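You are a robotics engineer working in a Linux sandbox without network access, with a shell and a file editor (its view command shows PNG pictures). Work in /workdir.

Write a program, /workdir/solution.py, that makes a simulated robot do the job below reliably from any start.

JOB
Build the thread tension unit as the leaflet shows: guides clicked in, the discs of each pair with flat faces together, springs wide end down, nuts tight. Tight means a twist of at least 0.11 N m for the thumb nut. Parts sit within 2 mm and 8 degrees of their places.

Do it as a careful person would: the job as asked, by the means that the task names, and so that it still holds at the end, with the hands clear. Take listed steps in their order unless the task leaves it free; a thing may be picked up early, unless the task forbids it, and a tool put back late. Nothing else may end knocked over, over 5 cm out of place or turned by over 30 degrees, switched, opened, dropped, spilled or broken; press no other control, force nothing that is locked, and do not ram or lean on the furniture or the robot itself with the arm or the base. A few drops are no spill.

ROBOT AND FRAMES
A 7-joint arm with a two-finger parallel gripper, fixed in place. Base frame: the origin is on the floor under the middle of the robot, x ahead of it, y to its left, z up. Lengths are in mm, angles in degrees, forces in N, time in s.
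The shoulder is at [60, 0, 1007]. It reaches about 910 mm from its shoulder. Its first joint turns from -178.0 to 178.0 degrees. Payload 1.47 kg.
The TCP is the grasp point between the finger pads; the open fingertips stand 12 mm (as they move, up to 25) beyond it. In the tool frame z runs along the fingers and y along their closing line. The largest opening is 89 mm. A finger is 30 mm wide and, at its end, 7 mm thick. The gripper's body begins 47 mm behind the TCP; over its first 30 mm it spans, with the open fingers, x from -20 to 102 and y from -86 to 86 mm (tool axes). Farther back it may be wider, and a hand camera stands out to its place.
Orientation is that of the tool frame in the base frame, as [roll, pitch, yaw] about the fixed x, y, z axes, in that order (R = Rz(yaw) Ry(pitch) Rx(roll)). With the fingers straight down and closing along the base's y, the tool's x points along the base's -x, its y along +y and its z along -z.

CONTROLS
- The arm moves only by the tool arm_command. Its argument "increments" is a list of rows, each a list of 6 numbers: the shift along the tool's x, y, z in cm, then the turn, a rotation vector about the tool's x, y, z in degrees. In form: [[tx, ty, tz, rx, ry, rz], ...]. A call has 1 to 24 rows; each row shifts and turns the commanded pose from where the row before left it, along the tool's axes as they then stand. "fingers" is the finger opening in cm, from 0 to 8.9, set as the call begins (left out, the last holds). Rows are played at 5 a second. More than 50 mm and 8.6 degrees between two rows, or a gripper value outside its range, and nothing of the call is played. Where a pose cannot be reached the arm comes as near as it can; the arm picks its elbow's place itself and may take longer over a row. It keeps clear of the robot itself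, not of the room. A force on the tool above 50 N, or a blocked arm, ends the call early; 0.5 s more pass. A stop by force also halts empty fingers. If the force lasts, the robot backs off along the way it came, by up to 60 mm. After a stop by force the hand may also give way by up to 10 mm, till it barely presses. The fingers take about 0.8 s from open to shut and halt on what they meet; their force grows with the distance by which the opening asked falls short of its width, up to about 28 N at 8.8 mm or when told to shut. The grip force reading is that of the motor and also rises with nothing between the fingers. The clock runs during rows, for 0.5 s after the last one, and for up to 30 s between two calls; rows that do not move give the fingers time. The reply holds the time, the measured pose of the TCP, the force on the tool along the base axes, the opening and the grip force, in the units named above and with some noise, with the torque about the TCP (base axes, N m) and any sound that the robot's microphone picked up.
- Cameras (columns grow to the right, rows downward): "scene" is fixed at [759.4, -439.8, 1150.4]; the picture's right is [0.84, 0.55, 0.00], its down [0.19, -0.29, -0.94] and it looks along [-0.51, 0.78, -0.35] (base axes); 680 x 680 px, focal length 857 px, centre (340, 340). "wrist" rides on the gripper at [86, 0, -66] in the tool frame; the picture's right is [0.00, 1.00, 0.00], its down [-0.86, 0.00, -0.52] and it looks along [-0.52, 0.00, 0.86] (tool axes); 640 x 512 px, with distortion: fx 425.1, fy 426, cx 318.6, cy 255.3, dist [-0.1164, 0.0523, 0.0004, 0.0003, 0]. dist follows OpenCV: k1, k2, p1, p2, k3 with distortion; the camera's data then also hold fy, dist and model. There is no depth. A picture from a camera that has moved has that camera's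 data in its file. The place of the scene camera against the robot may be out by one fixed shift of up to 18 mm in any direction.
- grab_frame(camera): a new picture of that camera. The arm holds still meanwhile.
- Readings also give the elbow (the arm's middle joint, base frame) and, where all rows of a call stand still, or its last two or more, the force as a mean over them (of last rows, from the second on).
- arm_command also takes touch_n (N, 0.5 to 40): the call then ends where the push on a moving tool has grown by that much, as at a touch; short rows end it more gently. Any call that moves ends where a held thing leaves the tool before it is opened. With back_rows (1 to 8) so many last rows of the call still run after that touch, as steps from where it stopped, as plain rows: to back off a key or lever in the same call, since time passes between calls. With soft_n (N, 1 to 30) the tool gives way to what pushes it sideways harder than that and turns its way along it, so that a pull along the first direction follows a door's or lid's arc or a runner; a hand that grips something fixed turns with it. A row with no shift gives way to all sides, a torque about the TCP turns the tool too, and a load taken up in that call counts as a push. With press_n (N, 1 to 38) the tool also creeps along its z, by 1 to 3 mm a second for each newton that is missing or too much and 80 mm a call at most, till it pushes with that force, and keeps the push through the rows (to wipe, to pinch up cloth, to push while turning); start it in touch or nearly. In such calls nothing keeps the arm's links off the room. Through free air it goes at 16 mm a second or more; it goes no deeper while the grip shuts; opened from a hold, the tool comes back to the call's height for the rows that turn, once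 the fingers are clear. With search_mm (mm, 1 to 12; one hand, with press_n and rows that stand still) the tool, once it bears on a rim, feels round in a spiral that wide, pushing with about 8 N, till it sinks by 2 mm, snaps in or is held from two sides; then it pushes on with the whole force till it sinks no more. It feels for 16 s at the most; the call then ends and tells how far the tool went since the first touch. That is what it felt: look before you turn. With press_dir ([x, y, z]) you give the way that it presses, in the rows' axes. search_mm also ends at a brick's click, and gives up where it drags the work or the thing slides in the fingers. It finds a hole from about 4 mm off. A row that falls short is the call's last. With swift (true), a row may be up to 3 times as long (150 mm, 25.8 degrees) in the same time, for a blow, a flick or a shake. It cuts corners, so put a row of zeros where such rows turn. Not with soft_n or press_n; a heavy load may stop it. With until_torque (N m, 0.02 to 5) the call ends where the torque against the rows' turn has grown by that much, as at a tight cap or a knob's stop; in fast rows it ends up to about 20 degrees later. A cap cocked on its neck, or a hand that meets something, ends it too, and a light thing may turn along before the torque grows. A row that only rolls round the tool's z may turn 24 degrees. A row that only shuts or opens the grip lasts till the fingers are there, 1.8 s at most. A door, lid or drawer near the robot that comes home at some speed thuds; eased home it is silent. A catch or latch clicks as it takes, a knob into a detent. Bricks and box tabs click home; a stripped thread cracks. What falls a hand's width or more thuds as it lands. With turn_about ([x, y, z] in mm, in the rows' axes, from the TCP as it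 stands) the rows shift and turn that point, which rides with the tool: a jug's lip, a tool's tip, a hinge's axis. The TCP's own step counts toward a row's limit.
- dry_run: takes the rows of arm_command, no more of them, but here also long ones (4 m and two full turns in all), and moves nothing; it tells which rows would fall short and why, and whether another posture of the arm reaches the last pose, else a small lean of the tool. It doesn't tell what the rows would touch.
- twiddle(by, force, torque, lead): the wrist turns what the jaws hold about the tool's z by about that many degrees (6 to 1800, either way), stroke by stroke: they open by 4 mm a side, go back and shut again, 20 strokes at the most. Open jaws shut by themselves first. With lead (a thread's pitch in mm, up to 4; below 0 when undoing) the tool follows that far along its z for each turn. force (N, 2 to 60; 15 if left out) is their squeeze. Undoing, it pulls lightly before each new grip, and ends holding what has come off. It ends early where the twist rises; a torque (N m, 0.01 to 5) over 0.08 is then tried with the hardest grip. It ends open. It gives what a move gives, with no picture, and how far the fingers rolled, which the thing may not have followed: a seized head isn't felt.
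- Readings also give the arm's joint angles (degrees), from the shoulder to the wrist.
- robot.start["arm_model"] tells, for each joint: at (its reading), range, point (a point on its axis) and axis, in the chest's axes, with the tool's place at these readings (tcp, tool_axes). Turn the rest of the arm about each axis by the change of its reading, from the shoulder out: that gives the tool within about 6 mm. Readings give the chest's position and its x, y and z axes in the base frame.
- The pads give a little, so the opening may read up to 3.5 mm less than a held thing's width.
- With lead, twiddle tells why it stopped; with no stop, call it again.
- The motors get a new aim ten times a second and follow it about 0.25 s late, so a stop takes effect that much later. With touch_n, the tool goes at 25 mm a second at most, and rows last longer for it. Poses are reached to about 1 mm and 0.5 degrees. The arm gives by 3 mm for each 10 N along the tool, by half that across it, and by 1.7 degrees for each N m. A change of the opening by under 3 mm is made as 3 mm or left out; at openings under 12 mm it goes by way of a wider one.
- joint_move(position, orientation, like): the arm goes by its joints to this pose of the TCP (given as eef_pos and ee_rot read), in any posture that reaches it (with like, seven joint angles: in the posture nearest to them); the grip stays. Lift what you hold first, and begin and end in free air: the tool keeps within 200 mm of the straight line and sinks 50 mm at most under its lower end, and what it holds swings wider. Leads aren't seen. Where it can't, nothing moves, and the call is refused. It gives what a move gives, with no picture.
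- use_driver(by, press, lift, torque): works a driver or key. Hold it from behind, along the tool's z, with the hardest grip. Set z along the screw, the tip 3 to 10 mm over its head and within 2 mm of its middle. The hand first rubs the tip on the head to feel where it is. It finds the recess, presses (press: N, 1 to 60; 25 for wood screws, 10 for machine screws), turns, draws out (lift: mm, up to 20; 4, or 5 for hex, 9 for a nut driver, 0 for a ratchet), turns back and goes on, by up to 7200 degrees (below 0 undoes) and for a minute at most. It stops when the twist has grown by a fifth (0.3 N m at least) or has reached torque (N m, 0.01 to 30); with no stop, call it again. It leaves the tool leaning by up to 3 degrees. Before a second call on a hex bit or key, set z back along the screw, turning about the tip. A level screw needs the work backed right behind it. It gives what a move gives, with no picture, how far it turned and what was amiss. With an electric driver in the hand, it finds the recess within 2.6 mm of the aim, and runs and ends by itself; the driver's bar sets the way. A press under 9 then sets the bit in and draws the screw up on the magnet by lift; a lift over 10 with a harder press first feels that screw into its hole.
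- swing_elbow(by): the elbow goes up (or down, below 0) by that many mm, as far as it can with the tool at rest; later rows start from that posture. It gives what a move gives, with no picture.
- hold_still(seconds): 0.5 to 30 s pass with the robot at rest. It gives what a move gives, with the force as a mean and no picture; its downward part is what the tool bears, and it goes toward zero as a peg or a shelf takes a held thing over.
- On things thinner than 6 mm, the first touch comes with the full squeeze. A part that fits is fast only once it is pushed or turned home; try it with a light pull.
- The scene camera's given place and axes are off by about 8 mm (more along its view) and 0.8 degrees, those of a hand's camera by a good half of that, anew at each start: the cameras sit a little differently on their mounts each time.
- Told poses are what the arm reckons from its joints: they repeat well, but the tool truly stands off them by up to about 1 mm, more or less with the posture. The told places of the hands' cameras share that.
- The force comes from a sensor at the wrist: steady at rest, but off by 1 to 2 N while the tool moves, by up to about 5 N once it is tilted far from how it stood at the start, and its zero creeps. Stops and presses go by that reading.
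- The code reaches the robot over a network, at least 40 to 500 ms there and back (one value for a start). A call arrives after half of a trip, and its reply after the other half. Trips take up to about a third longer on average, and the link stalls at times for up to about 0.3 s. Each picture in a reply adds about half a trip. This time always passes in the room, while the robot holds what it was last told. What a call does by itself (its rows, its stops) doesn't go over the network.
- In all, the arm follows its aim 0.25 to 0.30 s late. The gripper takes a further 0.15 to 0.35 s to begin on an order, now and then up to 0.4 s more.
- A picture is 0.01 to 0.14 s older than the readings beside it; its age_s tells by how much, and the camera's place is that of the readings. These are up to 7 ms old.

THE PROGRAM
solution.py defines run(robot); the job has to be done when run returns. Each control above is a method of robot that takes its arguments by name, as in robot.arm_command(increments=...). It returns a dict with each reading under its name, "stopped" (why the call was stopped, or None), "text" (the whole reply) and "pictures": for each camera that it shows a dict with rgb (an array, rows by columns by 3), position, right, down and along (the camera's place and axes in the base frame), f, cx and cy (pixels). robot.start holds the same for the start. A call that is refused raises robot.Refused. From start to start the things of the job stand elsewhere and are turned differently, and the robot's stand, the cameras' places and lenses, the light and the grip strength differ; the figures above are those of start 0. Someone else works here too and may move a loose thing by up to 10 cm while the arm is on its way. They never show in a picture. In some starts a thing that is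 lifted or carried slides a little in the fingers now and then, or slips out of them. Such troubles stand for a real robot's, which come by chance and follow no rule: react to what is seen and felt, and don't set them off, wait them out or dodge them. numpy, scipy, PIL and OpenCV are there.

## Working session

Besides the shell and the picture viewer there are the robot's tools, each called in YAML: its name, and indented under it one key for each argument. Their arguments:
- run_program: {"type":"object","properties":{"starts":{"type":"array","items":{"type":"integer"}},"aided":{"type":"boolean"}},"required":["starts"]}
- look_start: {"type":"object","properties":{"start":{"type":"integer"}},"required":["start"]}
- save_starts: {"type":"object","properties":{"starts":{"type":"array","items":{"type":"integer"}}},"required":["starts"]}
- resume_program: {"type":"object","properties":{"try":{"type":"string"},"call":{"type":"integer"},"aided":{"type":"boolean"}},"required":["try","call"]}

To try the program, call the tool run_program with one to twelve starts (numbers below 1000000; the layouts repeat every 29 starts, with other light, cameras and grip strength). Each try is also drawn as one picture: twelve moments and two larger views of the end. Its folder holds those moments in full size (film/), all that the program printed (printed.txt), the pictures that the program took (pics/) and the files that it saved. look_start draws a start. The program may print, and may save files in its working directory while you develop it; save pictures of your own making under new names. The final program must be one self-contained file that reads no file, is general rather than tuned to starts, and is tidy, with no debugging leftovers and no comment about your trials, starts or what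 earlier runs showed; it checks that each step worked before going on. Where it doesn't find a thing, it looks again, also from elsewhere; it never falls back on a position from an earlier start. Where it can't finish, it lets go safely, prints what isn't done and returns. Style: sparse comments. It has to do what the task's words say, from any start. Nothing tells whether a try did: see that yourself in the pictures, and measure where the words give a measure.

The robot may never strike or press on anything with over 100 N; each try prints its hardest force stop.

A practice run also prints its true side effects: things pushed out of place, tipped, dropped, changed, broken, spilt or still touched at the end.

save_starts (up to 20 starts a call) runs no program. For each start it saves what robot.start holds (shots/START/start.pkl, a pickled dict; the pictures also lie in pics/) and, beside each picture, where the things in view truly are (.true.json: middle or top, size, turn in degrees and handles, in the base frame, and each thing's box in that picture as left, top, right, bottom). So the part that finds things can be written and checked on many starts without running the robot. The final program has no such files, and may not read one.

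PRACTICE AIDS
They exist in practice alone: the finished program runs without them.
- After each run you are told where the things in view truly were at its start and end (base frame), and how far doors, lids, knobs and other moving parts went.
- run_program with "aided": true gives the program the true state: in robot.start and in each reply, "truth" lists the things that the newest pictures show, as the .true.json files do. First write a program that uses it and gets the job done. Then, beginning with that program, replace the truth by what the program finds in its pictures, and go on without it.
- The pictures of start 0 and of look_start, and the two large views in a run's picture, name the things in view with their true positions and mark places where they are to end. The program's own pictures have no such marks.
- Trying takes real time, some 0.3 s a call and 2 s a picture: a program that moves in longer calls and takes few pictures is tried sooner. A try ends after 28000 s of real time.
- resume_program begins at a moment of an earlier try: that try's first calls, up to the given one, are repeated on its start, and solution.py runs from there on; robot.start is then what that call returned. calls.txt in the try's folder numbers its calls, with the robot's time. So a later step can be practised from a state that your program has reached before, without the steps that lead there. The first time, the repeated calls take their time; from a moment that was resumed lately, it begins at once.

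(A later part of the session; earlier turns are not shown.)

```bash
cd /workdir && cat dev/p1_arm.py
```

```text
"""Builds the thread tension unit: two guides, then on each post felt, discs, collar, spring, stop washer, nut.

Lengths are mm and angles degrees, in the robot's base frame unless said otherwise.
"""
from contextlib import suppress
from dataclasses import dataclass, replace
from functools import cached_property
from itertools import islice, product

import cv2
import numpy as np
from scipy.optimize import least_squares
from scipy.spatial.transform import Rotation

TABLE = 740.0
UP = np.array([0.0, 0.0, 1.0])
MAT_TINT = (-0.34, -0.11)


class Trouble(Exception):
    """A step did not work, and the hand is free to try something else."""


class NoWay(Trouble):
    """The arm cannot get to any of the poses that would do."""


class Missing(Trouble):
    """A part is nowhere to be found."""


def wrap(angle):
    return (angle + 180.0) % 360.0 - 180.0


def unit(v):
    return v / np.linalg.norm(v, axis=-1, keepdims=True)


def heading(angle):
    return np.array([np.cos(np.radians(angle)), np.sin(np.radians(angle)), 0.0])


def bearing(v):
    return float(np.degrees(np.arctan2(v[1], v[0])))


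def turned(rotvec):
    return cv2.Rodrigues(np.radians(np.asarray(rotvec, float)))[0]


def rotvec_of(R):
    return Rotation.from_matrix(R).as_rotvec(degrees=True)


def hand_axes(yaw, tilt=0.0):
    return turned([0, 0, yaw]) @ np.diag([1.0, -1.0, -1.0]) @ turned([0, tilt, 0])


def hand_angles(R):
    return bearing([-R[1, 1], R[0, 1]]), float(np.degrees(np.arcsin(R[2, 0])))


@dataclass
class Hand:
    """yaw is the heading of the camera's side of the hand, and a positive tilt raises that side."""
    p: np.ndarray
    yaw: float
    tilt: float = 0.0
    opening: float = None

    @property
    def R(self):
        return hand_axes(self.yaw, self.tilt)

    def raised(self, by):
        return replace(self, p=self.p + by * UP)


def fingertip(opening):
    """How far the fingertips stand beyond the TCP; they swing on 55 mm links."""
    return np.sqrt(55.0 ** 2 - (opening / 2 - 9.0) ** 2) - 30.0


# ---------------------------------------------------------------- keeping clear

@dataclass
class Box:
    centre: np.ndarray
    axes: np.ndarray
    half: np.ndarray


def upright_box(xy, yaw, length, width, top):
    centre = np.array([xy[0], xy[1], (TABLE + top) / 2])
    return Box(centre, turned([0, 0, yaw]), np.array([length, width, top - TABLE]) / 2)


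def box_distance(points, boxes):
    """Distance from each point to the nearest box."""
    centres, axes, halves = (np.array([getattr(b, k) for b in boxes]) for k in ('centre', 'axes', 'half'))
    out = np.abs((points[None] - centres[:, None]) @ axes) - halves[:, None]
    return (np.linalg.norm(np.maximum(out, 0), axis=2) + np.minimum(out.max(2), 0)).min(0)


def finger_balls(opening):
    y, z = opening / 2, fingertip(opening)
    one = [(x, y + 3.5, z - back, 4) for x in (-11.5, -4, 4, 11.5) for back in (3.5, 12)]
    one += [(x, y + 6.5, z - back, 7.5) for x in (-8.5, 8.5) for back in (24, 36)]
    return np.array([(x, side * y, z, r) for x, y, z, r in one for side in (1, -1)])


def body_balls(opening):
    y, z = opening / 2, fingertip(opening)
    one = [(0, y + 14, z - 47, 11), (0, y + 24, z - 56, 11), (0, y + 34, z - 68, 13), (0, 30, -69, 23),
           (0, 10, -69, 23), (0, 22, -103, 32), (0, 14, -135, 39), (0, 14, -168, 42)]
    middle = [(93, 0, -77, 21), (68, 0, -98, 9), (48, 0, -114, 9), (-42, 0, -90, 20), (-42, 0, -112, 20),
              (0, 0, -210, 44), (0, 0, -252, 48)]
    return np.array([(x, side * y, z, r) for x, y, z, r in one for side in (1, -1)] + middle)


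def ball_room(balls, p, R, boxes, table):
    centres = balls[:, :3] @ R.T + p
    room = box_distance(centres, boxes)
    if table:
        room = np.minimum(room, centres[:, 2] - TABLE)
    return float((room - balls[:, 3]).min())


def hand_room(p, R, opening, boxes):
    """Free room round the hand; the fingers count as 4 mm thinner and may come close to the table."""
    return min(ball_room(finger_balls(opening), p, R, boxes, False) + 4,
               ball_room(body_balls(opening), p, R, boxes, True))


class Chain:
    """The arm's joints, moved as its controller moves them: by the least joint motion."""

    def __init__(self, start):
        model = start['arm_model']
        chest, axes = np.array(start['chest position']), np.array(start['chest axes']).T
        self.zero = np.array(model['at'])
        self.limits = np.array(model['range'])
        self.points = np.array(model['point']) @ axes.T + chest
        self.axes = unit(np.array(model['axis']) @ axes.T)
        self.tcp = axes @ np.array(model['tcp']) + chest
        self.tool = Rotation.from_matrix(axes @ np.array(model['tool_axes']).T).as_matrix()
        self.shoulder = self.points[0]

    def forward(self, q):
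        R, shift, points, axes = np.eye(3), np.zeros(3), [], []
        for point, axis, angle in zip(self.points, self.axes, q - self.zero):
            points.append(R @ point + shift)
            axes.append(R @ axis)
            R = R @ turned(axis * angle)
            shift = points[-1] - R @ point
        return R @ self.tcp + shift, R @ self.tool, np.array(points), np.array(axes)

    def step(self, q, p, R):
        """The joints at a nearby pose, or None where they cannot get there."""
        low, high = np.minimum(self.limits[:, 0] + 8, q - 0.2), np.maximum(self.limits[:, 1] - 8, q + 0.2)
        for _ in range(6):
            at, axes_now, points, axes = self.forward(q)
            error = np.r_[(p - at) / 1000, cv2.Rodrigues(R @ axes_now.T)[0].ravel()]
            if np.abs(error).max() < 5e-4:
                return q if np.all((low < q) & (q < high)) else None
            J = np.r_[np.cross(axes, at - points).T / 1000, axes.T]
            change = np.degrees(J.T @ np.linalg.solve(J @ J.T + 1e-6 * np.eye(6), error))
            if np.abs(change).max() > 25:
                return None
            q = q + change
        return None

    def hand(self, q, opening):
        p, R = self.forward(q)[:2]
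        return Hand(p, *hand_angles(R), opening)

    @staticmethod
    def plain(azimuth):
        """The posture with the elbow up and the hand high, near and pointing down."""
        return np.array([azimuth, -22.0, 0.0, 124.0, 0.0, 78.0, 0.0])

    def may_reach(self, p, R):
        """A quick test on the distance of the last joint from the shoulder."""
        return 150 < np.linalg.norm(p - 247 * R[:, 2] - self.shoulder) < 715

    def forearm_balls(self, q):
        _, _, points, axes = self.forward(q)
        wrist = points[5]
        balls = [(*(wrist + side * 35 * axes[5]), 55) for side in (1, -1)]
        return np.array(balls + [(*(wrist - back * axes[4]), 60) for back in (70, 140, 210, 280)])


class Arm:
    """Moves the hand. 'aim' is the commanded pose, from which the rows of a call count; 'doubt' is its covariance."""

    def __init__(self, robot, obstacles):
        self.robot, self.obstacles = robot, obstacles
        self.chain = Chain(robot.start)
        self.sounds = ''
        self.take(robot.start, anew=True)

    def take(self, reply, anew=False):
        self.reply = reply
        self.p = np.array(reply['eef_pos'], float)
        self.R = Rotation.from_euler('xyz', reply['ee_rot'], degrees=True).as_matrix()
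        self.q = np.array(reply['joint angles'], float)
        self.opening = reply['gripper_width']
        self.sounds += str(reply.get('heard') or '')
        if anew:
            self.aim, self.aim_axes = self.p, self.R
            self.doubt = np.diag([1.5] * 3 + [0.4] * 3) ** 2

    def azimuth(self, p):
        return bearing(p - self.chain.shoulder)

    def advance(self, p, R):
        """An error in the commanded turn grows into an error of place along the way."""
        spread = np.eye(6)
        spread[:3, 3:] = np.cross(np.radians(np.eye(3)), p - self.aim).T
        self.doubt = spread @ self.doubt @ spread.T + np.diag([0.03] * 3 + [0.004] * 3) ** 2
        self.aim, self.aim_axes = p, R

    def reckon(self):
        """Corrects the aim by a reading taken at rest in free air."""
        error = np.r_[self.p - self.aim, rotvec_of(self.R @ self.aim_axes.T)]
        if np.abs(error[:3]).max() > 5 or np.abs(error[3:]).max() > 2:
            return self.take(self.reply, anew=True)
        gain = self.doubt @ np.linalg.inv(self.doubt + np.diag([0.4] * 3 + [0.2] * 3) ** 2)
        change = gain @ error
        self.aim, self.aim_axes = self.aim + change[:3], turned(change[3:]) @ self.aim_axes
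        self.doubt = self.doubt - gain @ self.doubt

    def rows(self, poses):
        return [[*(R0.T @ (p - p0) / 10).tolist(), *rotvec_of(R0.T @ R).tolist()]
                for (p0, R0), (p, R) in zip([(self.aim, self.aim_axes)] + poses, poses)]

    def send(self, poses, rest=0, opening=None, **options):
        """Goes through the poses; True if that was ended early."""
        poses = list(poses)
        poses += [poses[-1] if poses else (self.aim, self.aim_axes)] * rest
        if opening is not None:
            options['fingers'] = float(np.clip(opening, 0, 89)) / 10
        for first in range(0, len(poses), 24):
            some = poses[first:first + 24]
            self.take(self.robot.arm_command(increments=self.rows(some), **options))
            if any(key.startswith('out of reach') for key in self.reply):
                self.take(self.reply, anew=True)
                raise Trouble('a pose was out of reach')
            if self.reply['stopped'] or 'press_n' in options:
                self.resume(*some[-1])
                return bool(self.reply['stopped'])
            self.advance(*some[-1])
        return False

    def resume(self, p, R):
        """After a stop the commanded pose lies on the way to (p, R), as far as the tool got."""
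        way = unit(p - self.aim + 1e-9 * UP)
        on_line = self.aim + way * ((self.p - self.aim) @ way)
        if np.linalg.norm(rotvec_of(R.T @ self.R)) > 1.0 or np.linalg.norm(rotvec_of(R.T @ self.aim_axes)) > 1.0:
            return self.take(self.reply, anew=True)
        kept = "on the row's line" in str(self.reply['stopped']) and np.linalg.norm(on_line - self.p) < 2.5
        self.advance(on_line if kept else self.p, R)
        self.doubt[:3, :3] += np.outer(way, way) if kept else 2 * np.eye(3)

    def line(self, p, R=None, step=40.0, start=None):
        p0, R0 = start or (self.aim, self.aim_axes)
        turn = np.zeros(3) if R is None else rotvec_of(R0.T @ R)
        n = int(max(np.linalg.norm(p - p0) / step, np.linalg.norm(turn) / 8)) + 1
        return [(p0 + (p - p0) * k / n, R0 @ turned(turn * k / n)) for k in range(1, n + 1)]

    def move(self, p, R=None, step=40.0, rest=0, opening=None):
        """A straight move through free air."""
        self.free(self.line(np.asarray(p, float), R, step), rest, opening)

    def free(self, poses, rest=0, opening=None):
        if self.send(poses, rest, opening):
            raise Trouble('the hand met something on its way')
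        if rest >= 2:
            self.reckon()

    def feel(self, p, force, step=2.0):
        """A straight move that ends at a touch; True if there was one."""
        return self.send(self.line(np.asarray(p, float), step=step), touch_n=force)

    def fingers(self, opening):
        self.send([], rest=3, opening=opening)
        for _ in range(3):
            before = self.opening
            if abs(before - opening) < 1:
                break
            self.send([], rest=1)
            if abs(self.opening - before) < 0.3:
                break
        return self.opening

    @property
    def hand(self):
        return Hand(self.aim, *hand_angles(self.aim_axes), self.opening)

    def room(self, hand, boxes=None):
        return hand_room(hand.p, hand.R, self.opening if hand.opening is None else hand.opening,
                         boxes or self.obstacles())

    def arc(self, start, end):
        """Poses from one hand pose to another, round the shoulder and never through the last joint's end."""
        a, b = (np.array([np.hypot(*(hand.p - self.chain.shoulder)[:2]), self.azimuth(hand.p), hand.p[2],
                          wrap(hand.yaw - self.azimuth(hand.p)), hand.tilt]) for hand in (start, end))
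        d = b - a
        length = np.linalg.norm([d[0], np.radians(d[1]) * max(a[0], b[0]), d[2]])
        n = int(max(length / 45, np.hypot(d[1] + d[3], d[4]) / 8)) + 1
        return [(np.r_[(self.chain.shoulder + reach * heading(azimuth))[:2], z], hand_axes(azimuth + yaw, tilt))
                for reach, azimuth, z, yaw, tilt in a + d * np.arange(1, n + 1)[:, None] / n]

    def rehearse(self, q, poses, opening, margin, boxes):
        """The joints at the end of the poses, or None if the arm would fall short or come too near a thing."""
        if q is None or any(hand_room(p, R, opening, boxes) < margin for p, R in poses):
            return None
        for p, R in poses:
            q = self.chain.step(q, p, R)
            if q is None or ball_room(self.chain.forearm_balls(q), 0, np.eye(3), boxes, True) < 5:
                return None
        return q

    def playable(self, poses):
        stride = -(-len(poses) // 24)
        verdict = self.robot.dry_run(increments=self.rows(poses[::-stride][::-1])).get('would fall short')
        return not any(letter.isdigit() for letter in str(verdict))

    def routes(self, goal, lift, clearance, q=None):
        """Ways to `lift` over the goal, from where the hand can go straight down to it.

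        They start where the arm is, or in the posture q. Each is its legs (up, across, down, and the last one
        down to the goal) and the joints at its end.
        """
        boxes, here = self.obstacles(), self.hand if q is None else self.chain.hand(q, self.opening)
        opening = here.opening if goal.opening is None else goal.opening
        end, widest = replace(goal.raised(lift), opening=opening), max(opening, here.opening)
        if self.room(goal, boxes) < clearance or not self.chain.may_reach(goal.p, goal.R):
            return
        last = self.line(goal.p, step=8, start=(end.p, end.R)) if lift else []
        first_room, last_room = (min(self.room(hand, boxes) - 1, 10) for hand in (here, end))
        lowest = max(here.p[2], end.p[2])
        for reach, z in product((None, 420.0), [lowest] + [z for z in (815, 865, 910, 970, 1060) if z > lowest + 5]):
            stops = [a, b] = [hand.raised(z - hand.p[2]) for hand in (here, end)]
            if reach:
                azimuth = self.azimuth((a.p + b.p) / 2)
                inner = np.r_[(self.chain.shoulder + reach * heading(azimuth))[:2], z]
                stops[1:1] = [Hand(inner, azimuth + hand.yaw - self.azimuth(hand.p), hand.tilt) for hand in (a, b)]
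            up = self.arc(here, a) if z > here.p[2] + 1 else []
            across = [pose for u, v in zip(stops, stops[1:]) for pose in self.arc(u, v)]
            down = self.arc(b, end) if z > end.p[2] + 1 else []
            margin = min(first_room, last_room) if z == lowest and len(across) < 3 else 16
            if all(hand_room(p, R, widest, boxes) >= margin for p, R in [(a.p, a.R)] + across):
                joints = self.q if q is None else q
                for leg in ((up, here.opening, first_room), (across, widest, margin), (down, opening, last_room),
                            (last, opening, clearance)):
                    joints = self.rehearse(joints, *leg, boxes)
                if joints is not None:
                    yield (up, across, down, last), joints

    def can_reach(self, goal, lift, clearance):
        return any(self.routes(goal, lift, clearance, self.chain.plain(self.azimuth(goal.p))))

    def travel(self, goals, lift=0.0, clearance=5.0, rest=3):
        """Goes to `lift` over the first goal that the arm can reach, and gives its number."""
        if abs(self.q[2]) > 70 or abs(self.q[4]) > 125:
            self.straighten()
        for again in (False, True):
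            for number, goal in enumerate(goals):
                for legs, _ in islice(self.routes(goal, lift, clearance), 3):
                    if self.playable(sum(legs, [])):
                        self.follow(*legs[:3], goal.opening, rest)
                        return number
            aim = None if again else next((goal for goal in goals if self.can_reach(goal, lift, clearance)), None)
            if aim is None or not self.straighten(self.azimuth(aim.p)):
                break
        raise NoWay('there is no clear way for the arm')

    def follow(self, up, across, down, opening, rest):
        if opening is not None and abs(opening - self.opening) > 1:
            self.free(up)
            self.free(across, max(0, 4 - len(across)), opening)
            up = across = []
        self.free(up + across + down, rest)

    def swing_room(self, q, goal):
        """The least free room while all joints turn evenly from one posture to another."""
        boxes, postures = self.obstacles(), np.linspace(q, goal, 25)[1:]
        return min(min(hand_room(*self.chain.forward(q)[:2], self.opening, boxes),
                       ball_room(self.chain.forearm_balls(q), 0, np.eye(3), boxes, True)) for q in postures)

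    def straighten(self, azimuth=None):
        """Rises to where there is room and takes the plain posture; False if there is no safe way."""
        here, own = self.hand, self.azimuth(self.aim)
        plain = self.chain.plain(own if azimuth is None else azimuth)
        near = self.chain.hand(self.chain.plain(own), None)
        stops = [replace(here, p=near.p), near] + [here.raised(z - here.p[2]) for z in (1000, 950, 900, 860)]
        ways = (way for stop in stops for way in islice(self.routes(replace(stop, opening=None), 0, 20), 2))
        for legs, q in ways:
            if self.swing_room(q, plain) > 25 and self.playable(sum(legs, [])):
                self.free(sum(legs, []))
                break
        else:
            if self.swing_room(self.q, plain) < 30 and here.p[2] < 950 and self.room(here.raised(80)) > 30:
                self.move(self.aim + 80 * UP, step=15, rest=2)
            if self.swing_room(self.q, plain) < 30:
                return False
        for stages in (1, 3, 8):
            with suppress(self.robot.Refused):
                for q in np.linspace(self.q, plain, stages + 1)[1:]:
                    self.swing_to(q)
                return True
        return False

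    def swing_to(self, q):
        p, R = self.chain.forward(q)[:2]
        angles = Rotation.from_matrix(R).as_euler('xyz', degrees=True)
        self.take(self.robot.joint_move(position=p.tolist(), orientation=angles.tolist(), like=q.tolist()), anew=True)
```

```bash
cd /workdir && cat dev/p2_see.py dev/p3_survey.py
```

```text
# ---------------------------------------------------------------- pictures

@dataclass
class Mount:
    """The wrist camera in the tool frame."""
    p: np.ndarray
    R: np.ndarray
    zoom: float = 1.0

    def changed(self, x):
        return Mount(self.p + x[:3], self.R @ turned(x[3:6]), self.zoom * (1 + x[6] / 100))


def camera_axes(picture):
    return Rotation.from_matrix(np.c_[picture['right'], picture['down'], picture['along']]).as_matrix()


def ramp(value, low, high):
    return np.clip((value - low) / (high - low), 0, 1)


def sample(image, pixels, outside=0.0):
    pixels = np.asarray(pixels, np.float32)
    grid = pixels if pixels.ndim == 3 else pixels.reshape(1, -1, 2)
    values = cv2.remap(image, grid[..., 0], grid[..., 1], cv2.INTER_LINEAR, borderValue=(outside,) * 3)
    return values if pixels.ndim == 3 else values[0]


class View:
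    """A picture, with the pose (p, R) of what carried the camera."""

    def __init__(self, picture, p, R, mount, opening=None):
        self.p, self.R, self.mount, self.opening = p, R, mount, opening
        self.rgb = cv2.GaussianBlur(picture['rgb'].astype(np.float32), (0, 0), 0.7)
        self.focal = np.array([picture['f'], picture.get('fy', picture['f'])])
        self.middle = np.array([picture['cx'], picture['cy']])
        self.lens = np.array(picture.get('dist', np.zeros(5)), float)

    @property
    def eye(self):
        return self.p + self.R @ self.mount.p

    def to_tool(self, points):
        return (points - self.p) @ self.R

    def to_base(self, points):
        return points @ self.R.T + self.p

    def project(self, points):
        q = (self.to_tool(points) - self.mount.p) @ self.mount.R
        x, y = np.moveaxis(np.clip(q[..., :2] / np.maximum(q[..., 2:], 1e-3), -1.5, 1.5), -1, 0)
        k1, k2, p1, p2 = self.lens[:4]
        r = x * x + y * y
        gain = 1 + k1 * r + k2 * r * r
        bent = np.stack([x * gain + 2 * p1 * x * y + p2 * (r + 2 * x * x),
                         y * gain + 2 * p2 * x * y + p1 * (r + 2 * y * y)], -1)
        return bent * self.focal * self.mount.zoom + self.middle

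    def clear(self, margin=3):
        """1 where the picture shows the room, 0 on the fingers and at its rim."""
        mask = np.zeros(self.rgb.shape[:2], np.float32)
        mask[3:-3, 3:-3] = 1
        if self.opening is not None:
            y, z = self.opening / 2, fingertip(self.opening)
            for side in (1, -1):
                for inner, outer, back in ((0, 7, 0), (0, 15, 19), (2, 34, 36)):
                    corners = [(x, side * (y + out), z - up)
                               for x in (-15.5, 15.5) for out in (inner, outer) for up in (back, back + 35)]
                    hull = cv2.convexHull(self.project(self.to_base(np.array(corners))).round().astype(np.int32))
                    cv2.fillConvexPoly(mask, hull, 0)
                    cv2.polylines(mask, [hull], True, 0, max(1, 2 * margin))
        return mask

    @cached_property
    def tone(self):
        """Log brightness, red against green and blue against green, all measured against the green mat."""
        red, green, blue = np.moveaxis(np.log(self.rgb + 6), 2, 0)
        tone = np.dstack([green, red - green, blue - green])
        mat = (red + blue - 2 * green < -0.3) & (np.abs(red - blue + 0.18) < 0.32) & (green > 3.5)
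        level = np.median(tone[mat], 0) if mat.sum() > 3000 else (4.5, -0.32, -0.16)
        return tone - np.float32(level) + np.float32([0, *MAT_TINT])

    @cached_property
    def grain(self):
        """Strength and doubled direction of the edges, as a complex image."""
        root = np.sqrt(self.rgb + 6)
        gx, gy = (cv2.Sobel(root, -1, *order, scale=1 / 8) for order in ((1, 0), (0, 1)))
        doubled = ((gx + 1j * gy) ** 2).sum(2)
        doubled = doubled / (np.abs(doubled) + 0.15)
        pair = cv2.GaussianBlur(np.dstack([doubled.real, doubled.imag]).astype(np.float32), (0, 0), 1.0)
        return pair[..., 0] + 1j * pair[..., 1]

    def trace(self, edges, origin, axes):
        """Pixels and picture normals of edges (point, direction) that are given in a thing's own frame."""
        points = edges[:, :3] @ axes.T + origin
        pixels = self.project(points)
        along = self.project(points + 0.1 * edges[:, 3:] @ axes.T) - pixels + 1e-9
        return pixels, unit(along[:, ::-1] * [1, -1])

    def best_shift(self, pixels, normals, reach, clear):
        """The shift of an outline that lays it best on the picture's edges, and its score."""
        pad = reach + 1
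        grain = np.pad(self.grain * clear, pad)
        total = np.zeros((2 * reach + 1,) * 2)
        height, width = clear.shape
        for (u, v), (a, b) in zip(pixels.round().astype(int), normals):
            if 0 <= u < width and 0 <= v < height:
                total += (grain[v + 1:v + 2 * pad, u + 1:u + 2 * pad] * (a - 1j * b) ** 2).real
        row, column = np.unravel_index(total.argmax(), total.shape)
        return np.array([column, row]) - reach, total.max()

    def nearby_edges(self, pixels, normals, reach):
        """The sharpest step of colour along each normal, and whether there is one."""
        offsets = np.arange(-reach - 1, reach + 1.01, 0.5)
        profile = sample(self.rgb, pixels[:, None] + normals[:, None] * offsets[:, None])
        steps = np.linalg.norm(profile[:, 2:] - profile[:, :-2], axis=2)
        before, here, after = steps[:, :-2], steps[:, 1:-1], steps[:, 2:]
        offsets = offsets[2:-2]
        worth = here * (here >= before) * (here >= after) / (1 + 2 * (offsets / reach) ** 2)
        k, i = np.arange(len(pixels)), worth.argmax(1)
        before, here, after = before[k, i], here[k, i], after[k, i]
        offset = offsets[i] + 0.25 * (before - after) / np.minimum(before - 2 * here + after, -1e-6)
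        return pixels + normals * np.clip(offset, -reach - 1, reach + 1)[:, None], worth[k, i] > 4


# ---------------------------------------------------------------- outlines

def straight_edge(a, b, spacing=4.0):
    a, b = np.array(a, float), np.array(b, float)
    n = max(1, int(np.linalg.norm(b - a) / spacing))
    return np.c_[a + (b - a) * (np.arange(n)[:, None] + 0.5) / n, np.tile(unit(b - a), (n, 1))]


def oblong_edges(x0, x1, y0, y1, z, corner=3.0, spacing=4.0):
    return np.vstack([straight_edge((x0 + corner, y, z), (x1 - corner, y, z), spacing) for y in (y0, y1)] +
                     [straight_edge((x, y0 + corner, z), (x, y1 - corner, z), spacing / 2) for x in (x0, x1)])


def round_edge(centre, radius, n=None):
    n = n or int(10 + 2 * radius)
    angle = 2 * np.pi * np.arange(n) / n
    c, s, o = np.cos(angle), np.sin(angle), np.zeros(n)
    return np.c_[np.array(centre) + radius * np.c_[c, s, o], -s, c, o]


def turned_edges(profile, eye):
    """The edges that the eye sees of a turned part, given by (z, radius) from its foot up."""
    z, r = np.array(profile, float).T
    edges = [round_edge((0, 0, height), radius) for height, radius in profile]
    for k in np.flatnonzero(np.diff(z) > 1):
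        slope = (r[k + 1] - r[k]) / (z[k + 1] - z[k])
        cosine = (r[k] + slope * (eye[2] - z[k])) / max(np.hypot(*eye[:2]), 1e-6)
        if abs(cosine) < 1:
            for side in (1, -1):
                out = heading(bearing(eye) + side * np.degrees(np.arccos(cosine)))
                edges.append(straight_edge(r[k] * out + z[k] * UP, r[k + 1] * out + z[k + 1] * UP, 0.9))
    edges = np.vstack(edges)
    rays = edges[:, None, :3] + unit(eye - edges[:, None, :3]) * np.arange(0.6, 30, 0.6)[:, None]
    within = np.interp(rays[..., 2], z + 1e-6 * np.arange(len(z)), r, left=0, right=0) - 0.1
    return edges[~(np.linalg.norm(rays[..., :2], axis=2) < within).any(1)]


@dataclass
class Fit:
    x: np.ndarray
    support: float
    count: int


def fit_outline(views, shape, pose, guesses, search, spread=None, stage=None):
    """Lays a thing's edges on the pictures.

    shape(eye) gives the edges in the thing's frame and pose(x, view) that frame. The fit starts from the best of
    the guesses, looking `search` pixels round it, and x is held to that guess within `spread`. stage(x) is called
    before x is used. The support is the share of the outline in view that was found.
    """
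    def outline(view, x):
        origin, axes = pose(x, view)
        edges = shape((view.eye - origin) @ axes)
        return (edges, *view.trace(edges, origin, axes))

    def residuals(x):
        if stage:
            stage(x)
        out = []
        for view, (points, found, normals) in zip(views, matches):
            origin, axes = pose(x, view)
            out.append(((view.project(points @ axes.T + origin) - found) * normals).sum(1))
        return np.concatenate(out)

    masks = [view.clear() for view in views]
    trials = [[view.best_shift(*outline(view, np.array(guess, float))[1:], search, mask)
               for view, mask in zip(views, masks)] for guess in guesses]
    best = int(np.argmax([sum(score for _, score in trial) for trial in trials]))
    x = first = np.array(guesses[best], float)
    shifts = [shift for shift, _ in trials[best]]
    spread = np.full(len(x), 50.0) if spread is None else np.array(spread, float)
    for reach in (5.0, 3.5, 2.5, 2.0):
        matches, count = [], 0
        for view, shift in zip(views, shifts):
            edges, pixels, normals = outline(view, x)
            found, ok = view.nearby_edges(pixels + shift, normals, reach)
            shown = sample(view.clear(), pixels + shift) > 0.99
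            ok &= shown
            count += int(shown.sum())
            matches.append((edges[ok, :3], found[ok], normals[ok]))
        if sum(len(points) for points, _, _ in matches) < 4 * len(x):
            return Fit(x, 0.0, count)
        if np.any(shifts):
            x = least_squares(lambda x: np.r_[residuals(x), (x - first) / spread], x, loss='soft_l1').x
        x = least_squares(lambda x: np.r_[residuals(x), 0.3 * (x - first) / spread], x,
                          loss='cauchy', f_scale=reach / 5).x
        misses = np.abs(residuals(x))
        shifts = [np.zeros(2)] * len(views)
    return Fit(x, float((misses < 1).sum() / count), count)


# ---------------------------------------------------------------- the bench from above

def greenness(tone):
    red, blue = tone[..., 1], tone[..., 2]
    return ramp(-red, 0.12, 0.22) * ramp(blue - red, 0.0, 0.08) * ramp(-blue, -0.12, -0.04)


def woodiness(tone):
    return ramp(tone[..., 1] - tone[..., 2], 0.14, 0.24) * ramp(tone[..., 1], 0.02, 0.08)


def paleness(tone):
    tint = np.hypot(tone[..., 1], tone[..., 2] + 0.03)
    return ramp(-tint, -0.2, -0.1) * ramp(tone[..., 0], -0.2, 0.2)


class Plan:
    """A square map, on which pictures are laid as if they showed one level plane."""

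    def __init__(self, centre, half, cell):
        self.centre, self.cell = np.array([centre[0], centre[1], 0.0]), cell
        self.steps = np.arange(-int(half / cell), int(half / cell) + 1) * cell
        self.points = self.centre + np.dstack([*np.meshgrid(self.steps, self.steps), np.zeros((len(self.steps),) * 2)])

    def index(self, points):
        return (np.asarray(points)[..., :2] - self.centre[:2] - self.steps[0]) / self.cell

    def behind(self, boxes, eye, z):
        """The cells at height z that the boxes hide from the eye."""
        hidden = np.zeros(self.points.shape[:2], np.uint8)
        for box in boxes:
            points = box.centre + (np.mgrid[-1:2:2, -1:2:2, -1:1:9j].reshape(3, -1).T * box.half) @ box.axes.T
            points = points[(points[:, 2] < eye[2] - 15)]
            if len(points) and points[:, 2].max() > z:
                points[:, 2] = np.maximum(points[:, 2], z)
                cast = eye + (points - eye) * (eye[2] - z) / (eye[2] - points[:, 2:])
                cv2.fillConvexPoly(hidden, cv2.convexHull(self.index(cast).round().astype(np.int32)), 1)
        return hidden > 0

    def lay(self, views, z, margin=3, boxes=()):
        """The tone of each cell, from the view that looks most squarely at it, and whether any saw it."""
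        points = self.points + z * UP
        tone, best = np.zeros(points.shape, np.float32), np.zeros(points.shape[:2])
        for view in views:
            pixels = view.project(points)
            worth = (sample(view.clear(margin), pixels) > 0.99) / np.linalg.norm(points - view.eye, axis=2)
            worth[self.behind(boxes, view.eye, z)] = 0
            blur = 0.4 * self.cell * view.focal[0] / (view.eye[2] - z)
            tone[worth > best] = sample(cv2.GaussianBlur(view.tone, (0, 0), blur), pixels)[worth > best]
            best = np.maximum(best, worth)
        return tone, best > 0

    def match(self, image, fields, angles, allowed):
        """Best place and angle of a pattern of fields (x, y, length, width, weight), and its score."""
        size, best = image.shape[::-1], (-np.inf, None, None)
        for angle in angles:
            turn = cv2.getRotationMatrix2D(tuple(self.index(self.centre)), float(angle), 1.0)
            upright = cv2.warpAffine(image.astype(np.float32), turn, size)
            score = 0
            for x, y, length, width, weight in fields:
                mean = cv2.blur(upright, tuple(2 * int(side / self.cell / 2) + 1 for side in (length, width)))
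                score = score + weight * np.roll(mean, (-round(y / self.cell), -round(x / self.cell)), (0, 1))
            score[cv2.warpAffine(allowed.astype(np.uint8), turn, size) == 0] = -9
            row, column = np.unravel_index(score.argmax(), score.shape)
            if score[row, column] > best[0]:
                place = self.centre + turned([0, 0, angle]) @ [self.steps[column], self.steps[row], 0]
                best = (float(score[row, column]), place, float(angle))
        return best

    def match_oblong(self, image, length, width, allowed):
        inner, outer = length * width, (length + 30) * (width + 30)
        fields = [(0, 0, length, width, outer / (outer - inner)),
                  (0, 0, length + 30, width + 30, -outer / (outer - inner))]
        angle = self.match(image, fields, np.arange(0, 180, 6), allowed)[2]
        return self.match(image, fields, angle + np.arange(-4, 4.1), allowed)

    def near(self, boxes, distance, z=TABLE + 5):
        if not boxes:
            return np.zeros(self.points.shape[:2], bool)
        return box_distance(self.points.reshape(-1, 3) + z * UP, boxes).reshape(self.points.shape[:2]) < distance


def find_mat(plan, tone, seen, shoulder):
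    """The mat as a flat box whose x points away from the robot."""
    green = cv2.morphologyEx(((greenness(tone) > 0.5) & seen).astype(np.uint8), cv2.MORPH_OPEN, np.ones((3, 3)))
    count, labels, stats, _ = cv2.connectedComponentsWithStats(green)
    large = [k for k in range(1, count) if stats[k, cv2.CC_STAT_AREA] * plan.cell ** 2 > 3000]
    if not large:
        raise Trouble('the mat is not in sight')
    centre, (a, b), angle = cv2.minAreaRect(plan.points[np.isin(labels, large)][:, :2].astype(np.float32))
    away = bearing(np.r_[centre, 0] - shoulder)
    yaw, depth, width = min(((angle + 90 * k, *((b, a) if k % 2 else (a, b))) for k in range(4)),
                            key=lambda option: abs(wrap(option[0] - away)))
    hidden = max(0.0, 480 - depth)
    return upright_box(np.r_[centre, 0] + heading(yaw) * hidden / 2, yaw, depth + hidden, width, TABLE + 1)


def find_leaflet(plan, tone, seen, mat):
    """The leaning board and the stand behind it."""
    green = greenness(tone) * seen
    image = ramp(-np.hypot(tone[..., 1], tone[..., 2] + 0.05), -0.22, -0.12) * seen - green
    fields = [(13, 0, 22, 410, 1.0), (-13, 0, 22, 420, -1.0), (3, 235, 26, 26, -0.2), (3, -235, 26, 26, -0.2)]
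    allowed = plan.near([mat], 10) & ((plan.points - mat.centre) @ mat.axes[:, 0] > -120)
    yaw = plan.match(image, fields, bearing(mat.axes[:, 0]) + np.arange(-45, 46, 3), allowed)[2]
    score, foot, yaw = plan.match(image, fields, yaw + np.arange(-2, 2.1), allowed)
    if score < 1.0:
        raise Trouble('the leaflet is not in sight')
    axes = turned([0, 0, yaw]) @ turned([0, 18, 0])
    board = Box(foot + TABLE * UP + axes @ [10, 0, 155], axes, np.array([12, 218, 162.0]))
    return [board, upright_box(foot + 110 * heading(yaw), yaw, 200, 436, TABLE + 30),
            upright_box(foot + 160 * heading(yaw), yaw, 130, 436, TABLE + 300)]


def find_surroundings(plan, tone, seen, mat):
    """Beyond each side of the mat stands either a wall or another bench with low things on it."""
    yaw, (depth, width, _) = bearing(mat.axes[:, 0]), 2 * mat.half
    boxes = [upright_box(mat.centre + mat.axes @ [depth / 2 + 270, 0, 0], yaw, 400, 3000, 2500)]
    for side in (1, -1):
        strip = upright_box(mat.centre + mat.axes @ [0, side * (width / 2 + 50), 0], yaw, depth, 50, TABLE + 10)
        cells = plan.near([strip], 1) & seen
        if cells.any() and np.mean(tone[cells][:, 2] > 0.15) > 0.4:
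            boxes.append(upright_box(mat.centre + mat.axes @ [0, side * (width / 2 + 245), 0], yaw, depth, 400, 785))
            boxes.append(upright_box(mat.centre + mat.axes @ [0, side * (width / 2 + 345), 0], yaw, depth, 400, 850))
            boxes.append(upright_box(mat.centre + mat.axes @ [depth / 4, side * (width / 2 + 330), 0], yaw,
                                     depth / 2, 400, 1040))
        else:
            boxes.append(upright_box(mat.centre + mat.axes @ [0, side * (width / 2 + 270), 0], yaw, 3000, 400, 2500))
    return boxes
```

```bash
cd /workdir && cat dev/p4_things.py
```

```text
# ---------------------------------------------------------------- the kit

@dataclass(frozen=True)
class Kind:
    """A turned part, the way up that it is fitted. Heights count from its foot.

    rims: (height, radius) of its edges. bore: the heights of its hole's two ends. rests: the rises of its axis at
    which it can lie loose. grip: how far the fingertips reach past its foot. peg: its foot over the table while it
    is on its peg. seat: its foot over the block's plate. tips: how near the plate the fingertips may come.
    """
    name: str
    width: float
    height: float
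    rims: tuple
    bore: tuple = ()
    rests: tuple = (90, 0)
    grip: float = 7.5
    peg: float = 21.0
    seat: float = 0.0
    tips: float = 1.5

    def edges(self, eye):
        edges = turned_edges(self.rims, eye)
        if self.bore:
            edges = np.r_[edges, round_edge((0, 0, self.bore[int(eye[2] > self.bore[1])]), 3.4)]
        return edges


GUIDE = Kind('guide', 14, 24, ((0, 1.8), (1.2, 3), (7, 3), (7, 7), (10, 7), (12, 4), (14.2, 4), (16, 7), (23.7, 7)),
             rests=(0, 25, -25, -90), seat=-7.0)
FELT = Kind('felt washer', 18, 5, ((0.2, 8.85), (4.8, 8.8)), (0.2, 4.8))
LOWER = Kind('lower disc', 30, 5, ((0, 14.8), (1.5, 15)), (3.6, 5), (90, -90), grip=5.0, peg=18.0, seat=2.2)
UPPER = Kind('upper disc', 30, 5, ((3.2, 14.8), (4.8, 15)), (0, 1.4), (90, -90), grip=7.0, seat=7.2, tips=5.5)
COLLAR = Kind('brass collar', 18.6, 5, ((0.2, 9.3), (4.9, 9.1)), (0.2, 4.9), seat=9.2, tips=14.0)
SPRING = Kind('cone spring', 20, 15, ((1.3, 9.4), (15, 5.8)), rests=(90, -14), seat=14.2, tips=14.0)
STOP = Kind('stop washer', 18, 4, ((0, 8.8), (3.6, 8.8)), (0, 3.6), seat=29.0, tips=23.0)
NUT = Kind('thumb nut', 24, 14, ((0, 7.4), (3.6, 7.4), (3.6, 11.7), (13.8, 11.6)), (0, 13.8), (90, -90, 0),
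           grip=4.0, seat=33.0, tips=20.0)
STACK = (FELT, LOWER, UPPER, COLLAR, SPRING, STOP, NUT)

PLATE, THREAD, POST_TOP, POST_X, HOLE_X = TABLE + 35.6, TABLE + 74, TABLE + 80, 31.0, 68.0
BOARD_ORDERS = (((UPPER, NUT, LOWER, SPRING), (STOP, FELT, COLLAR, None)),
                ((None, UPPER, NUT, LOWER), (STOP, SPRING, FELT, COLLAR)))


def likeness(kind, tone):
    """How well each colour suits a kind of part, from 0 to 1."""
    red, blue = tone[..., 1], tone[..., 2]
    if kind is FELT:
        return ramp(red, 0.3, 0.5) * ramp(blue, -0.35, -0.2)
    if kind is STOP:
        return ramp(blue, 0.15, 0.3)
    yellow = ramp(-blue - 2 * red, 0.0, 0.08) * ramp(-blue, 0.1, 0.18) * ramp(red, -0.1, -0.03)
    if kind is COLLAR:
        brass = ramp(-blue, 0.3, 0.45) * ramp(-red, -0.55, -0.4) * ramp(-blue - 2 * red, -0.1, 0.05)
        return np.maximum(brass, yellow * ramp(tone[..., 0], 0.5, 0.7))
    if kind is NUT:
        return yellow
    return paleness(tone) if kind is GUIDE else ramp(-np.hypot(red, blue), -0.2, -0.1)


def colour_share(kind, view, foot, axes):
    """How much of a part, at this pose, shows the colour of its kind."""
    z, r = np.array(kind.rims).T
    points = np.vstack([round_edge((0, 0, h), 0.75 * np.interp(h, z, r), 10)[:, :3]
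                        for h in np.linspace(z[0], z[-1], 7)[1:-1]])
    pixels = view.project(points @ axes.T + foot)
    shown = sample(view.clear(1), pixels) > 0.99
    return float(likeness(kind, sample(view.tone, pixels[shown])).mean()) if shown.sum() > 5 else 0.0


def sits(kind, view, foot):
    """Whether the picture shows such a part, upright, with its foot there."""
    fit = fit_outline([view], kind.edges, lambda x, view: (foot + x, np.eye(3)), [[0, 0, 0]], 2, [0.1, 0.1, 0.15])
    return fit.support > 0.45 and np.abs(fit.x).max() < 3 and colour_share(kind, view, foot + fit.x, np.eye(3)) > 0.55


def coil_match(view, foot, axes):
    """How well the edges in the picture run along the coils of a spring at this pose."""
    edges = turned_edges(np.linspace(*SPRING.rims, 6), (view.eye - foot) @ axes)
    return view.best_shift(*view.trace(edges, foot, axes), 0, view.clear())[1] / len(edges)


def shifted(edges, by):
    return edges + np.r_[by, 0, 0, 0]


class Fixture:
    """A thing that stands flat on the table. x: its place, its turn, and how much higher it seems to the arm."""
    NAME = LENGTH = WIDTH = TOP = colour = None

    def __init__(self, place, yaw):
        self.x = np.array([place[0], place[1], yaw, 0.0])

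    @classmethod
    def find(cls, plan, views, allowed):
        tone, seen = plan.lay(views, cls.TOP, 30)
        score, place, yaw = plan.match_oblong(cls.colour(tone) * seen, cls.LENGTH, cls.WIDTH, allowed)
        if score < 0.45:
            raise Trouble(f'the {cls.NAME} is not in sight')
        return cls(place, yaw)

    @staticmethod
    def pose(x, view=None):
        return np.array([x[0], x[1], TABLE + x[3]]), turned([0, 0, x[2]])

    @property
    def yaw(self):
        return self.x[2]

    @property
    def middle(self):
        return self.at(0, 0, self.TOP)

    def at(self, x, y, z):
        origin, axes = self.pose(self.x)
        return origin + axes @ [x, y, z - TABLE]

    def box(self, x, y, length, width, top):
        return upright_box(self.at(x, y, top), self.yaw, length, width, top + self.x[3])

    def refit(self, view, search=12):
        """Measures its place anew; False if it is not about where it was."""
        guesses = [self.x + [0, 0, turn, 0] for turn in (0, -1.5, 1.5)]
        fit = fit_outline([view], self.edges, self.pose, guesses, search, [3, 3, 0.3, 0.2])
        if fit.support < 0.4 or fit.count < 40 or abs(fit.x[3]) > 4:
            return False
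        self.x = fit.x
        return True


class Block(Fixture):
    NAME, LENGTH, WIDTH, TOP, colour = 'block', 164.0, 55.0, PLATE, staticmethod(paleness)

    def __init__(self, place, yaw):
        super().__init__(place, yaw)
        self.guides = set()
        self.stacks = {1: [], -1: []}

    def post(self, side, z=POST_TOP):
        return self.at(side * POST_X, 0, z)

    def hole(self, side, z=PLATE):
        return self.at(side * HOLE_X, 0, z)

    def stack_top(self, side):
        return PLATE + max([kind.seat + kind.height for kind in self.stacks[side]], default=0)

    def edges(self, eye):
        edges = [oblong_edges(-82, 82, -31, 24, PLATE - TABLE)]
        for side in (1, -1):
            if side not in self.guides:
                edges.append(round_edge((side * HOLE_X, 0, PLATE - TABLE), 3.4, 20))
            foot, top = np.array([side * POST_X, 0, self.stack_top(side) - TABLE + 4]), POST_TOP - TABLE
            if foot[2] < top - 5:
                post = turned_edges(((0, 3), (top - foot[2] - 1, 3), (top - foot[2], 2)), eye - foot)
                upright, tip = post[:, 5] > 0.5, post[:, 2] == top - foot[2]
                edges.append(shifted(np.r_[post[upright][::4], post[tip]], foot))
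        return np.vstack(edges)

    def boxes(self):
        boxes = [self.box(0, 0, 170, 64, PLATE)]
        boxes += [self.box(side * HOLE_X, 0, 14, 14, PLATE + 18.5) for side in self.guides]
        for side, stack in self.stacks.items():
            boxes.append(self.box(side * POST_X, 0, 6, 6, POST_TOP))
            boxes += [self.box(side * POST_X, 0, kind.width, kind.width, PLATE + kind.seat + kind.height)
                      for kind in stack]
        return boxes


class Board(Fixture):
    """A peg board; 'parts' tells what is still on which peg, once that is known."""
    NAME, LENGTH, WIDTH, TOP, colour = 'peg board', 215.0, 115.0, TABLE + 11, staticmethod(woodiness)

    def __init__(self, place, yaw):
        super().__init__(place, yaw)
        self.parts = {}

    def foot(self, peg, kind):
        return self.at(*peg, TABLE + kind.peg)

    def edges(self, eye):
        edges = [oblong_edges(-self.LENGTH / 2, self.LENGTH / 2, -self.WIDTH / 2, self.WIDTH / 2, self.TOP - TABLE)]
        for peg, kind in self.parts.items():
            if kind:
                foot = np.array([*peg, kind.peg])
                edges.append(shifted(turned_edges(kind.rims, eye - foot), foot))
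        return np.vstack(edges)

    def boxes(self):
        boxes = [self.box(0, 0, self.LENGTH, self.WIDTH, self.TOP if self.parts else TABLE + 36)]
        for peg, kind in self.parts.items():
            width, top = (kind.width, max(kind.peg + kind.height, 28)) if kind else (12, 28)
            boxes.append(self.box(*peg, width, width, TABLE + top))
        return boxes

    def read(self, view):
        """Tells from the colours on the pegs which way round the board lies and what is where; False if unclear."""
        plan = Plan(self.x, 140, 1.5)
        tone, seen = plan.lay([view], TABLE + 25, 10)
        colours = {kind: cv2.dilate(cv2.blur(likeness(kind, tone) * seen.astype(np.float32), (7, 7)), np.ones((11, 11)))
                   for kind in (FELT, STOP, COLLAR)}

        def score(board):
            return sum(sample(colours[kind], plan.index(board.foot(peg, kind)))[0]
                       for peg, kind in board.parts.items() if kind in colours)

        options = []
        for turn, order in product((0, 180), BOARD_ORDERS):
            options.append(Board(self.x, self.yaw + turn))
            options[-1].parts = {(55 * i - 82.5, 60 * j - 30.0): kind
                                 for j, row in enumerate(order) for i, kind in enumerate(row)}
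        second, best = sorted(options, key=score)[-2:]
        if score(best) < score(second) + 0.4 or not best.refit(view):
            return False
        self.x, self.parts = best.x, best.parts
        return True


def spots(plan, image, size, allowed, least):
    """Patches of about this size in the image: how clear each is, and its place."""
    sigma = 0.3 * size / plan.cell
    blur = cv2.GaussianBlur(image.astype(np.float32), (0, 0), sigma)
    xy = np.gradient(np.gradient(blur, axis=0), axis=1)
    xx, yy = (np.gradient(np.gradient(blur, axis=k), axis=k) for k in (1, 0))
    roundness = -sigma ** 2 * ((xx + yy) / 2 + np.hypot((xx - yy) / 2, xy))
    peaks = (roundness == cv2.dilate(roundness, np.ones((2 * int(2 * sigma) + 1,) * 2))) & (roundness > least) & allowed
    return list(zip(roundness[peaks], plan.points[peaks]))


@dataclass
class Loose:
    """A part that rests on a level floor. x: its middle, and the heading and rise of its axis from foot to top."""
    kind: Kind
    floor: float
    x: np.ndarray = None

    def pose(self, x, view=None):
        axes = turned([0, 0, x[2]]) @ turned([0, 90 - x[3], 0])
        z, r = np.array([*self.kind.rims, (0, 0), (self.kind.height, 0)]).T
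        lowest = ((z - self.kind.height / 2) * axes[2, 2] - r * np.hypot(*axes[:2, 2])).min()
        return np.array([x[0], x[1], self.floor - lowest]) - axes[:, 2] * self.kind.height / 2, axes

    def along(self, height):
        foot, axes = self.pose(self.x)
        return foot + height * axes[:, 2]

    @property
    def centre(self):
        return self.along(self.kind.height / 2)


@dataclass
class Held:
    """A part between the fingers: its middle and its axis in the tool frame, and whether it can be set on so."""
    kind: Kind
    middle: np.ndarray
    axis: np.ndarray
    ready: bool = True

    @property
    def tilt(self):
        """The tilt of the hand at which the part stands upright."""
        return float(np.degrees(np.arctan2(self.axis[0], -self.axis[2])))

    def upright(self, foot, yaw):
        return Hand(foot + self.kind.height / 2 * UP - hand_axes(yaw, self.tilt) @ self.middle, yaw, self.tilt)

    def overhang(self, tilt):
        """How far the fingertips reach down past the part's middle."""
        down = -hand_axes(0, tilt)[2]
        return down[2] * fingertip(self.kind.width) + 15 * abs(down[0]) - down @ self.middle

    def over(self, place, yaw, tilt):
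        """The part as it would touch the table at this place, and the hand's pose for putting it there."""
        R = hand_axes(yaw, tilt)
        axis = R @ self.axis
        rise = np.degrees(np.arctan2(axis[2], np.hypot(*axis[:2])))
        part = Loose(self.kind, TABLE, np.array([*place[:2], bearing(axis), rise]))
        middle = np.r_[place[:2], max(part.centre[2] + 0.5, TABLE + 1 + self.overhang(tilt))]
        return part, Hand(middle - R @ self.middle, yaw, tilt)

    def measure(self, view):
        """Sees how far the part, about upright, has sunk and turned in the fingers; True if by much."""
        down = -view.R[2]

        def pose(x, view):
            axes = turned([0, 180 - self.tilt + x[1], 0])
            return view.to_base(self.middle + x[0] * down - axes[:, 2] * self.kind.height / 2), view.R @ axes

        fit = fit_outline([view], self.kind.edges, pose, [[sunk, 0] for sunk in range(-3, 19, 3)], 7, [5, 1.0])
        sunk, turn = fit.x * (np.abs(fit.x) > [1.5, 7.0]) * (fit.support > 0.45)
        self.middle, self.axis = self.middle + sunk * down, turned([0, turn, 0]) @ self.axis
        return bool(turn) or abs(sunk) > 4


@dataclass
class Pinch:
    """A way to take a loose part: by the spot at this height of its axis, which comes to the tool's x = across.

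    turn is the hand's yaw against the part's heading, and gap the room under the fingertips.
    """
    height: float
    width: float
    opening: float
    turn: float
    tilt: float = 0.0
    across: float = 0.0
    gap: float = 1.0

    def depth(self, part):
        """How far the spot lies behind the fingertips."""
        sine, cosine = np.sin(np.radians(self.tilt)), np.cos(np.radians(self.tilt))
        over_tips = part.along(self.height)[2] - part.floor - self.gap
        return (over_tips - (15 * np.sign(self.tilt) + self.across) * sine) / cosine

    def hand(self, part):
        R = hand_axes(part.x[2] + self.turn, self.tilt)
        p = part.along(self.height) - R @ [self.across, 0, fingertip(self.width) - self.depth(part)]
        return Hand(p, part.x[2] + self.turn, self.tilt, self.opening)

    def lack(self, part):
        """By how much the hand would fall short of standing the part upright."""
        axis = part.pose(part.x)[1][:, 2] @ hand_axes(part.x[2] + self.turn, self.tilt)
        tilt = np.degrees(np.arctan2(axis[0], -axis[2]))
        return max(0.0, tilt - 55, -45 - tilt)


BY_THE_HEAD = [Pinch(21.0, 14, opening, 180, 50, -9) for opening in (26, 20)]


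def pinches(part, azimuth):
    """Ways to pick up a loose part, the best first: those after which it can be set on at once, and the others."""
    kind, standing = part.kind, abs(part.x[3]) > 60
    just_move = kind is GUIDE and not standing
    waist = np.mean([height for height, radius in kind.rims if 2 * radius > kind.width - 1.5])
    holds = [(waist, kind.width, turn) for turn in range(0, 360, 30 if standing else 180)]
    holds += [(kind.height / 2, kind.height, turn) for turn in (90, -90) if just_move]

    def cost(pinch):
        away = abs(wrap(part.x[2] + pinch.turn - azimuth))
        return ((0 if just_move else pinch.lack(part) / 2) + 4 * (pinch.width != kind.width) + abs(pinch.tilt) / 8 +
                abs(pinch.across) / 3 + away / 90 + 15 / (pinch.opening - pinch.width))

    tilts, offsets = (0, 15, -15, 30, -30, 45, 55), (0, 5, -5, 10, -10, 13, -13)
    ways = [Pinch(height, width, width + room, turn, tilt, across, float(kind is GUIDE))
            for (height, width, turn), tilt, across, room in product(holds, tilts, offsets, (12, 5))]
    ways = sorted((pinch for pinch in ways if pinch.depth(part) > (3 if pinch.tilt else 0.5)), key=cost)
    if kind is GUIDE:
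        return BY_THE_HEAD if abs(part.x[3]) < 8 else [], ways
    return [pinch for pinch in ways if not pinch.lack(part)], [pinch for pinch in ways if pinch.lack(part)]
```

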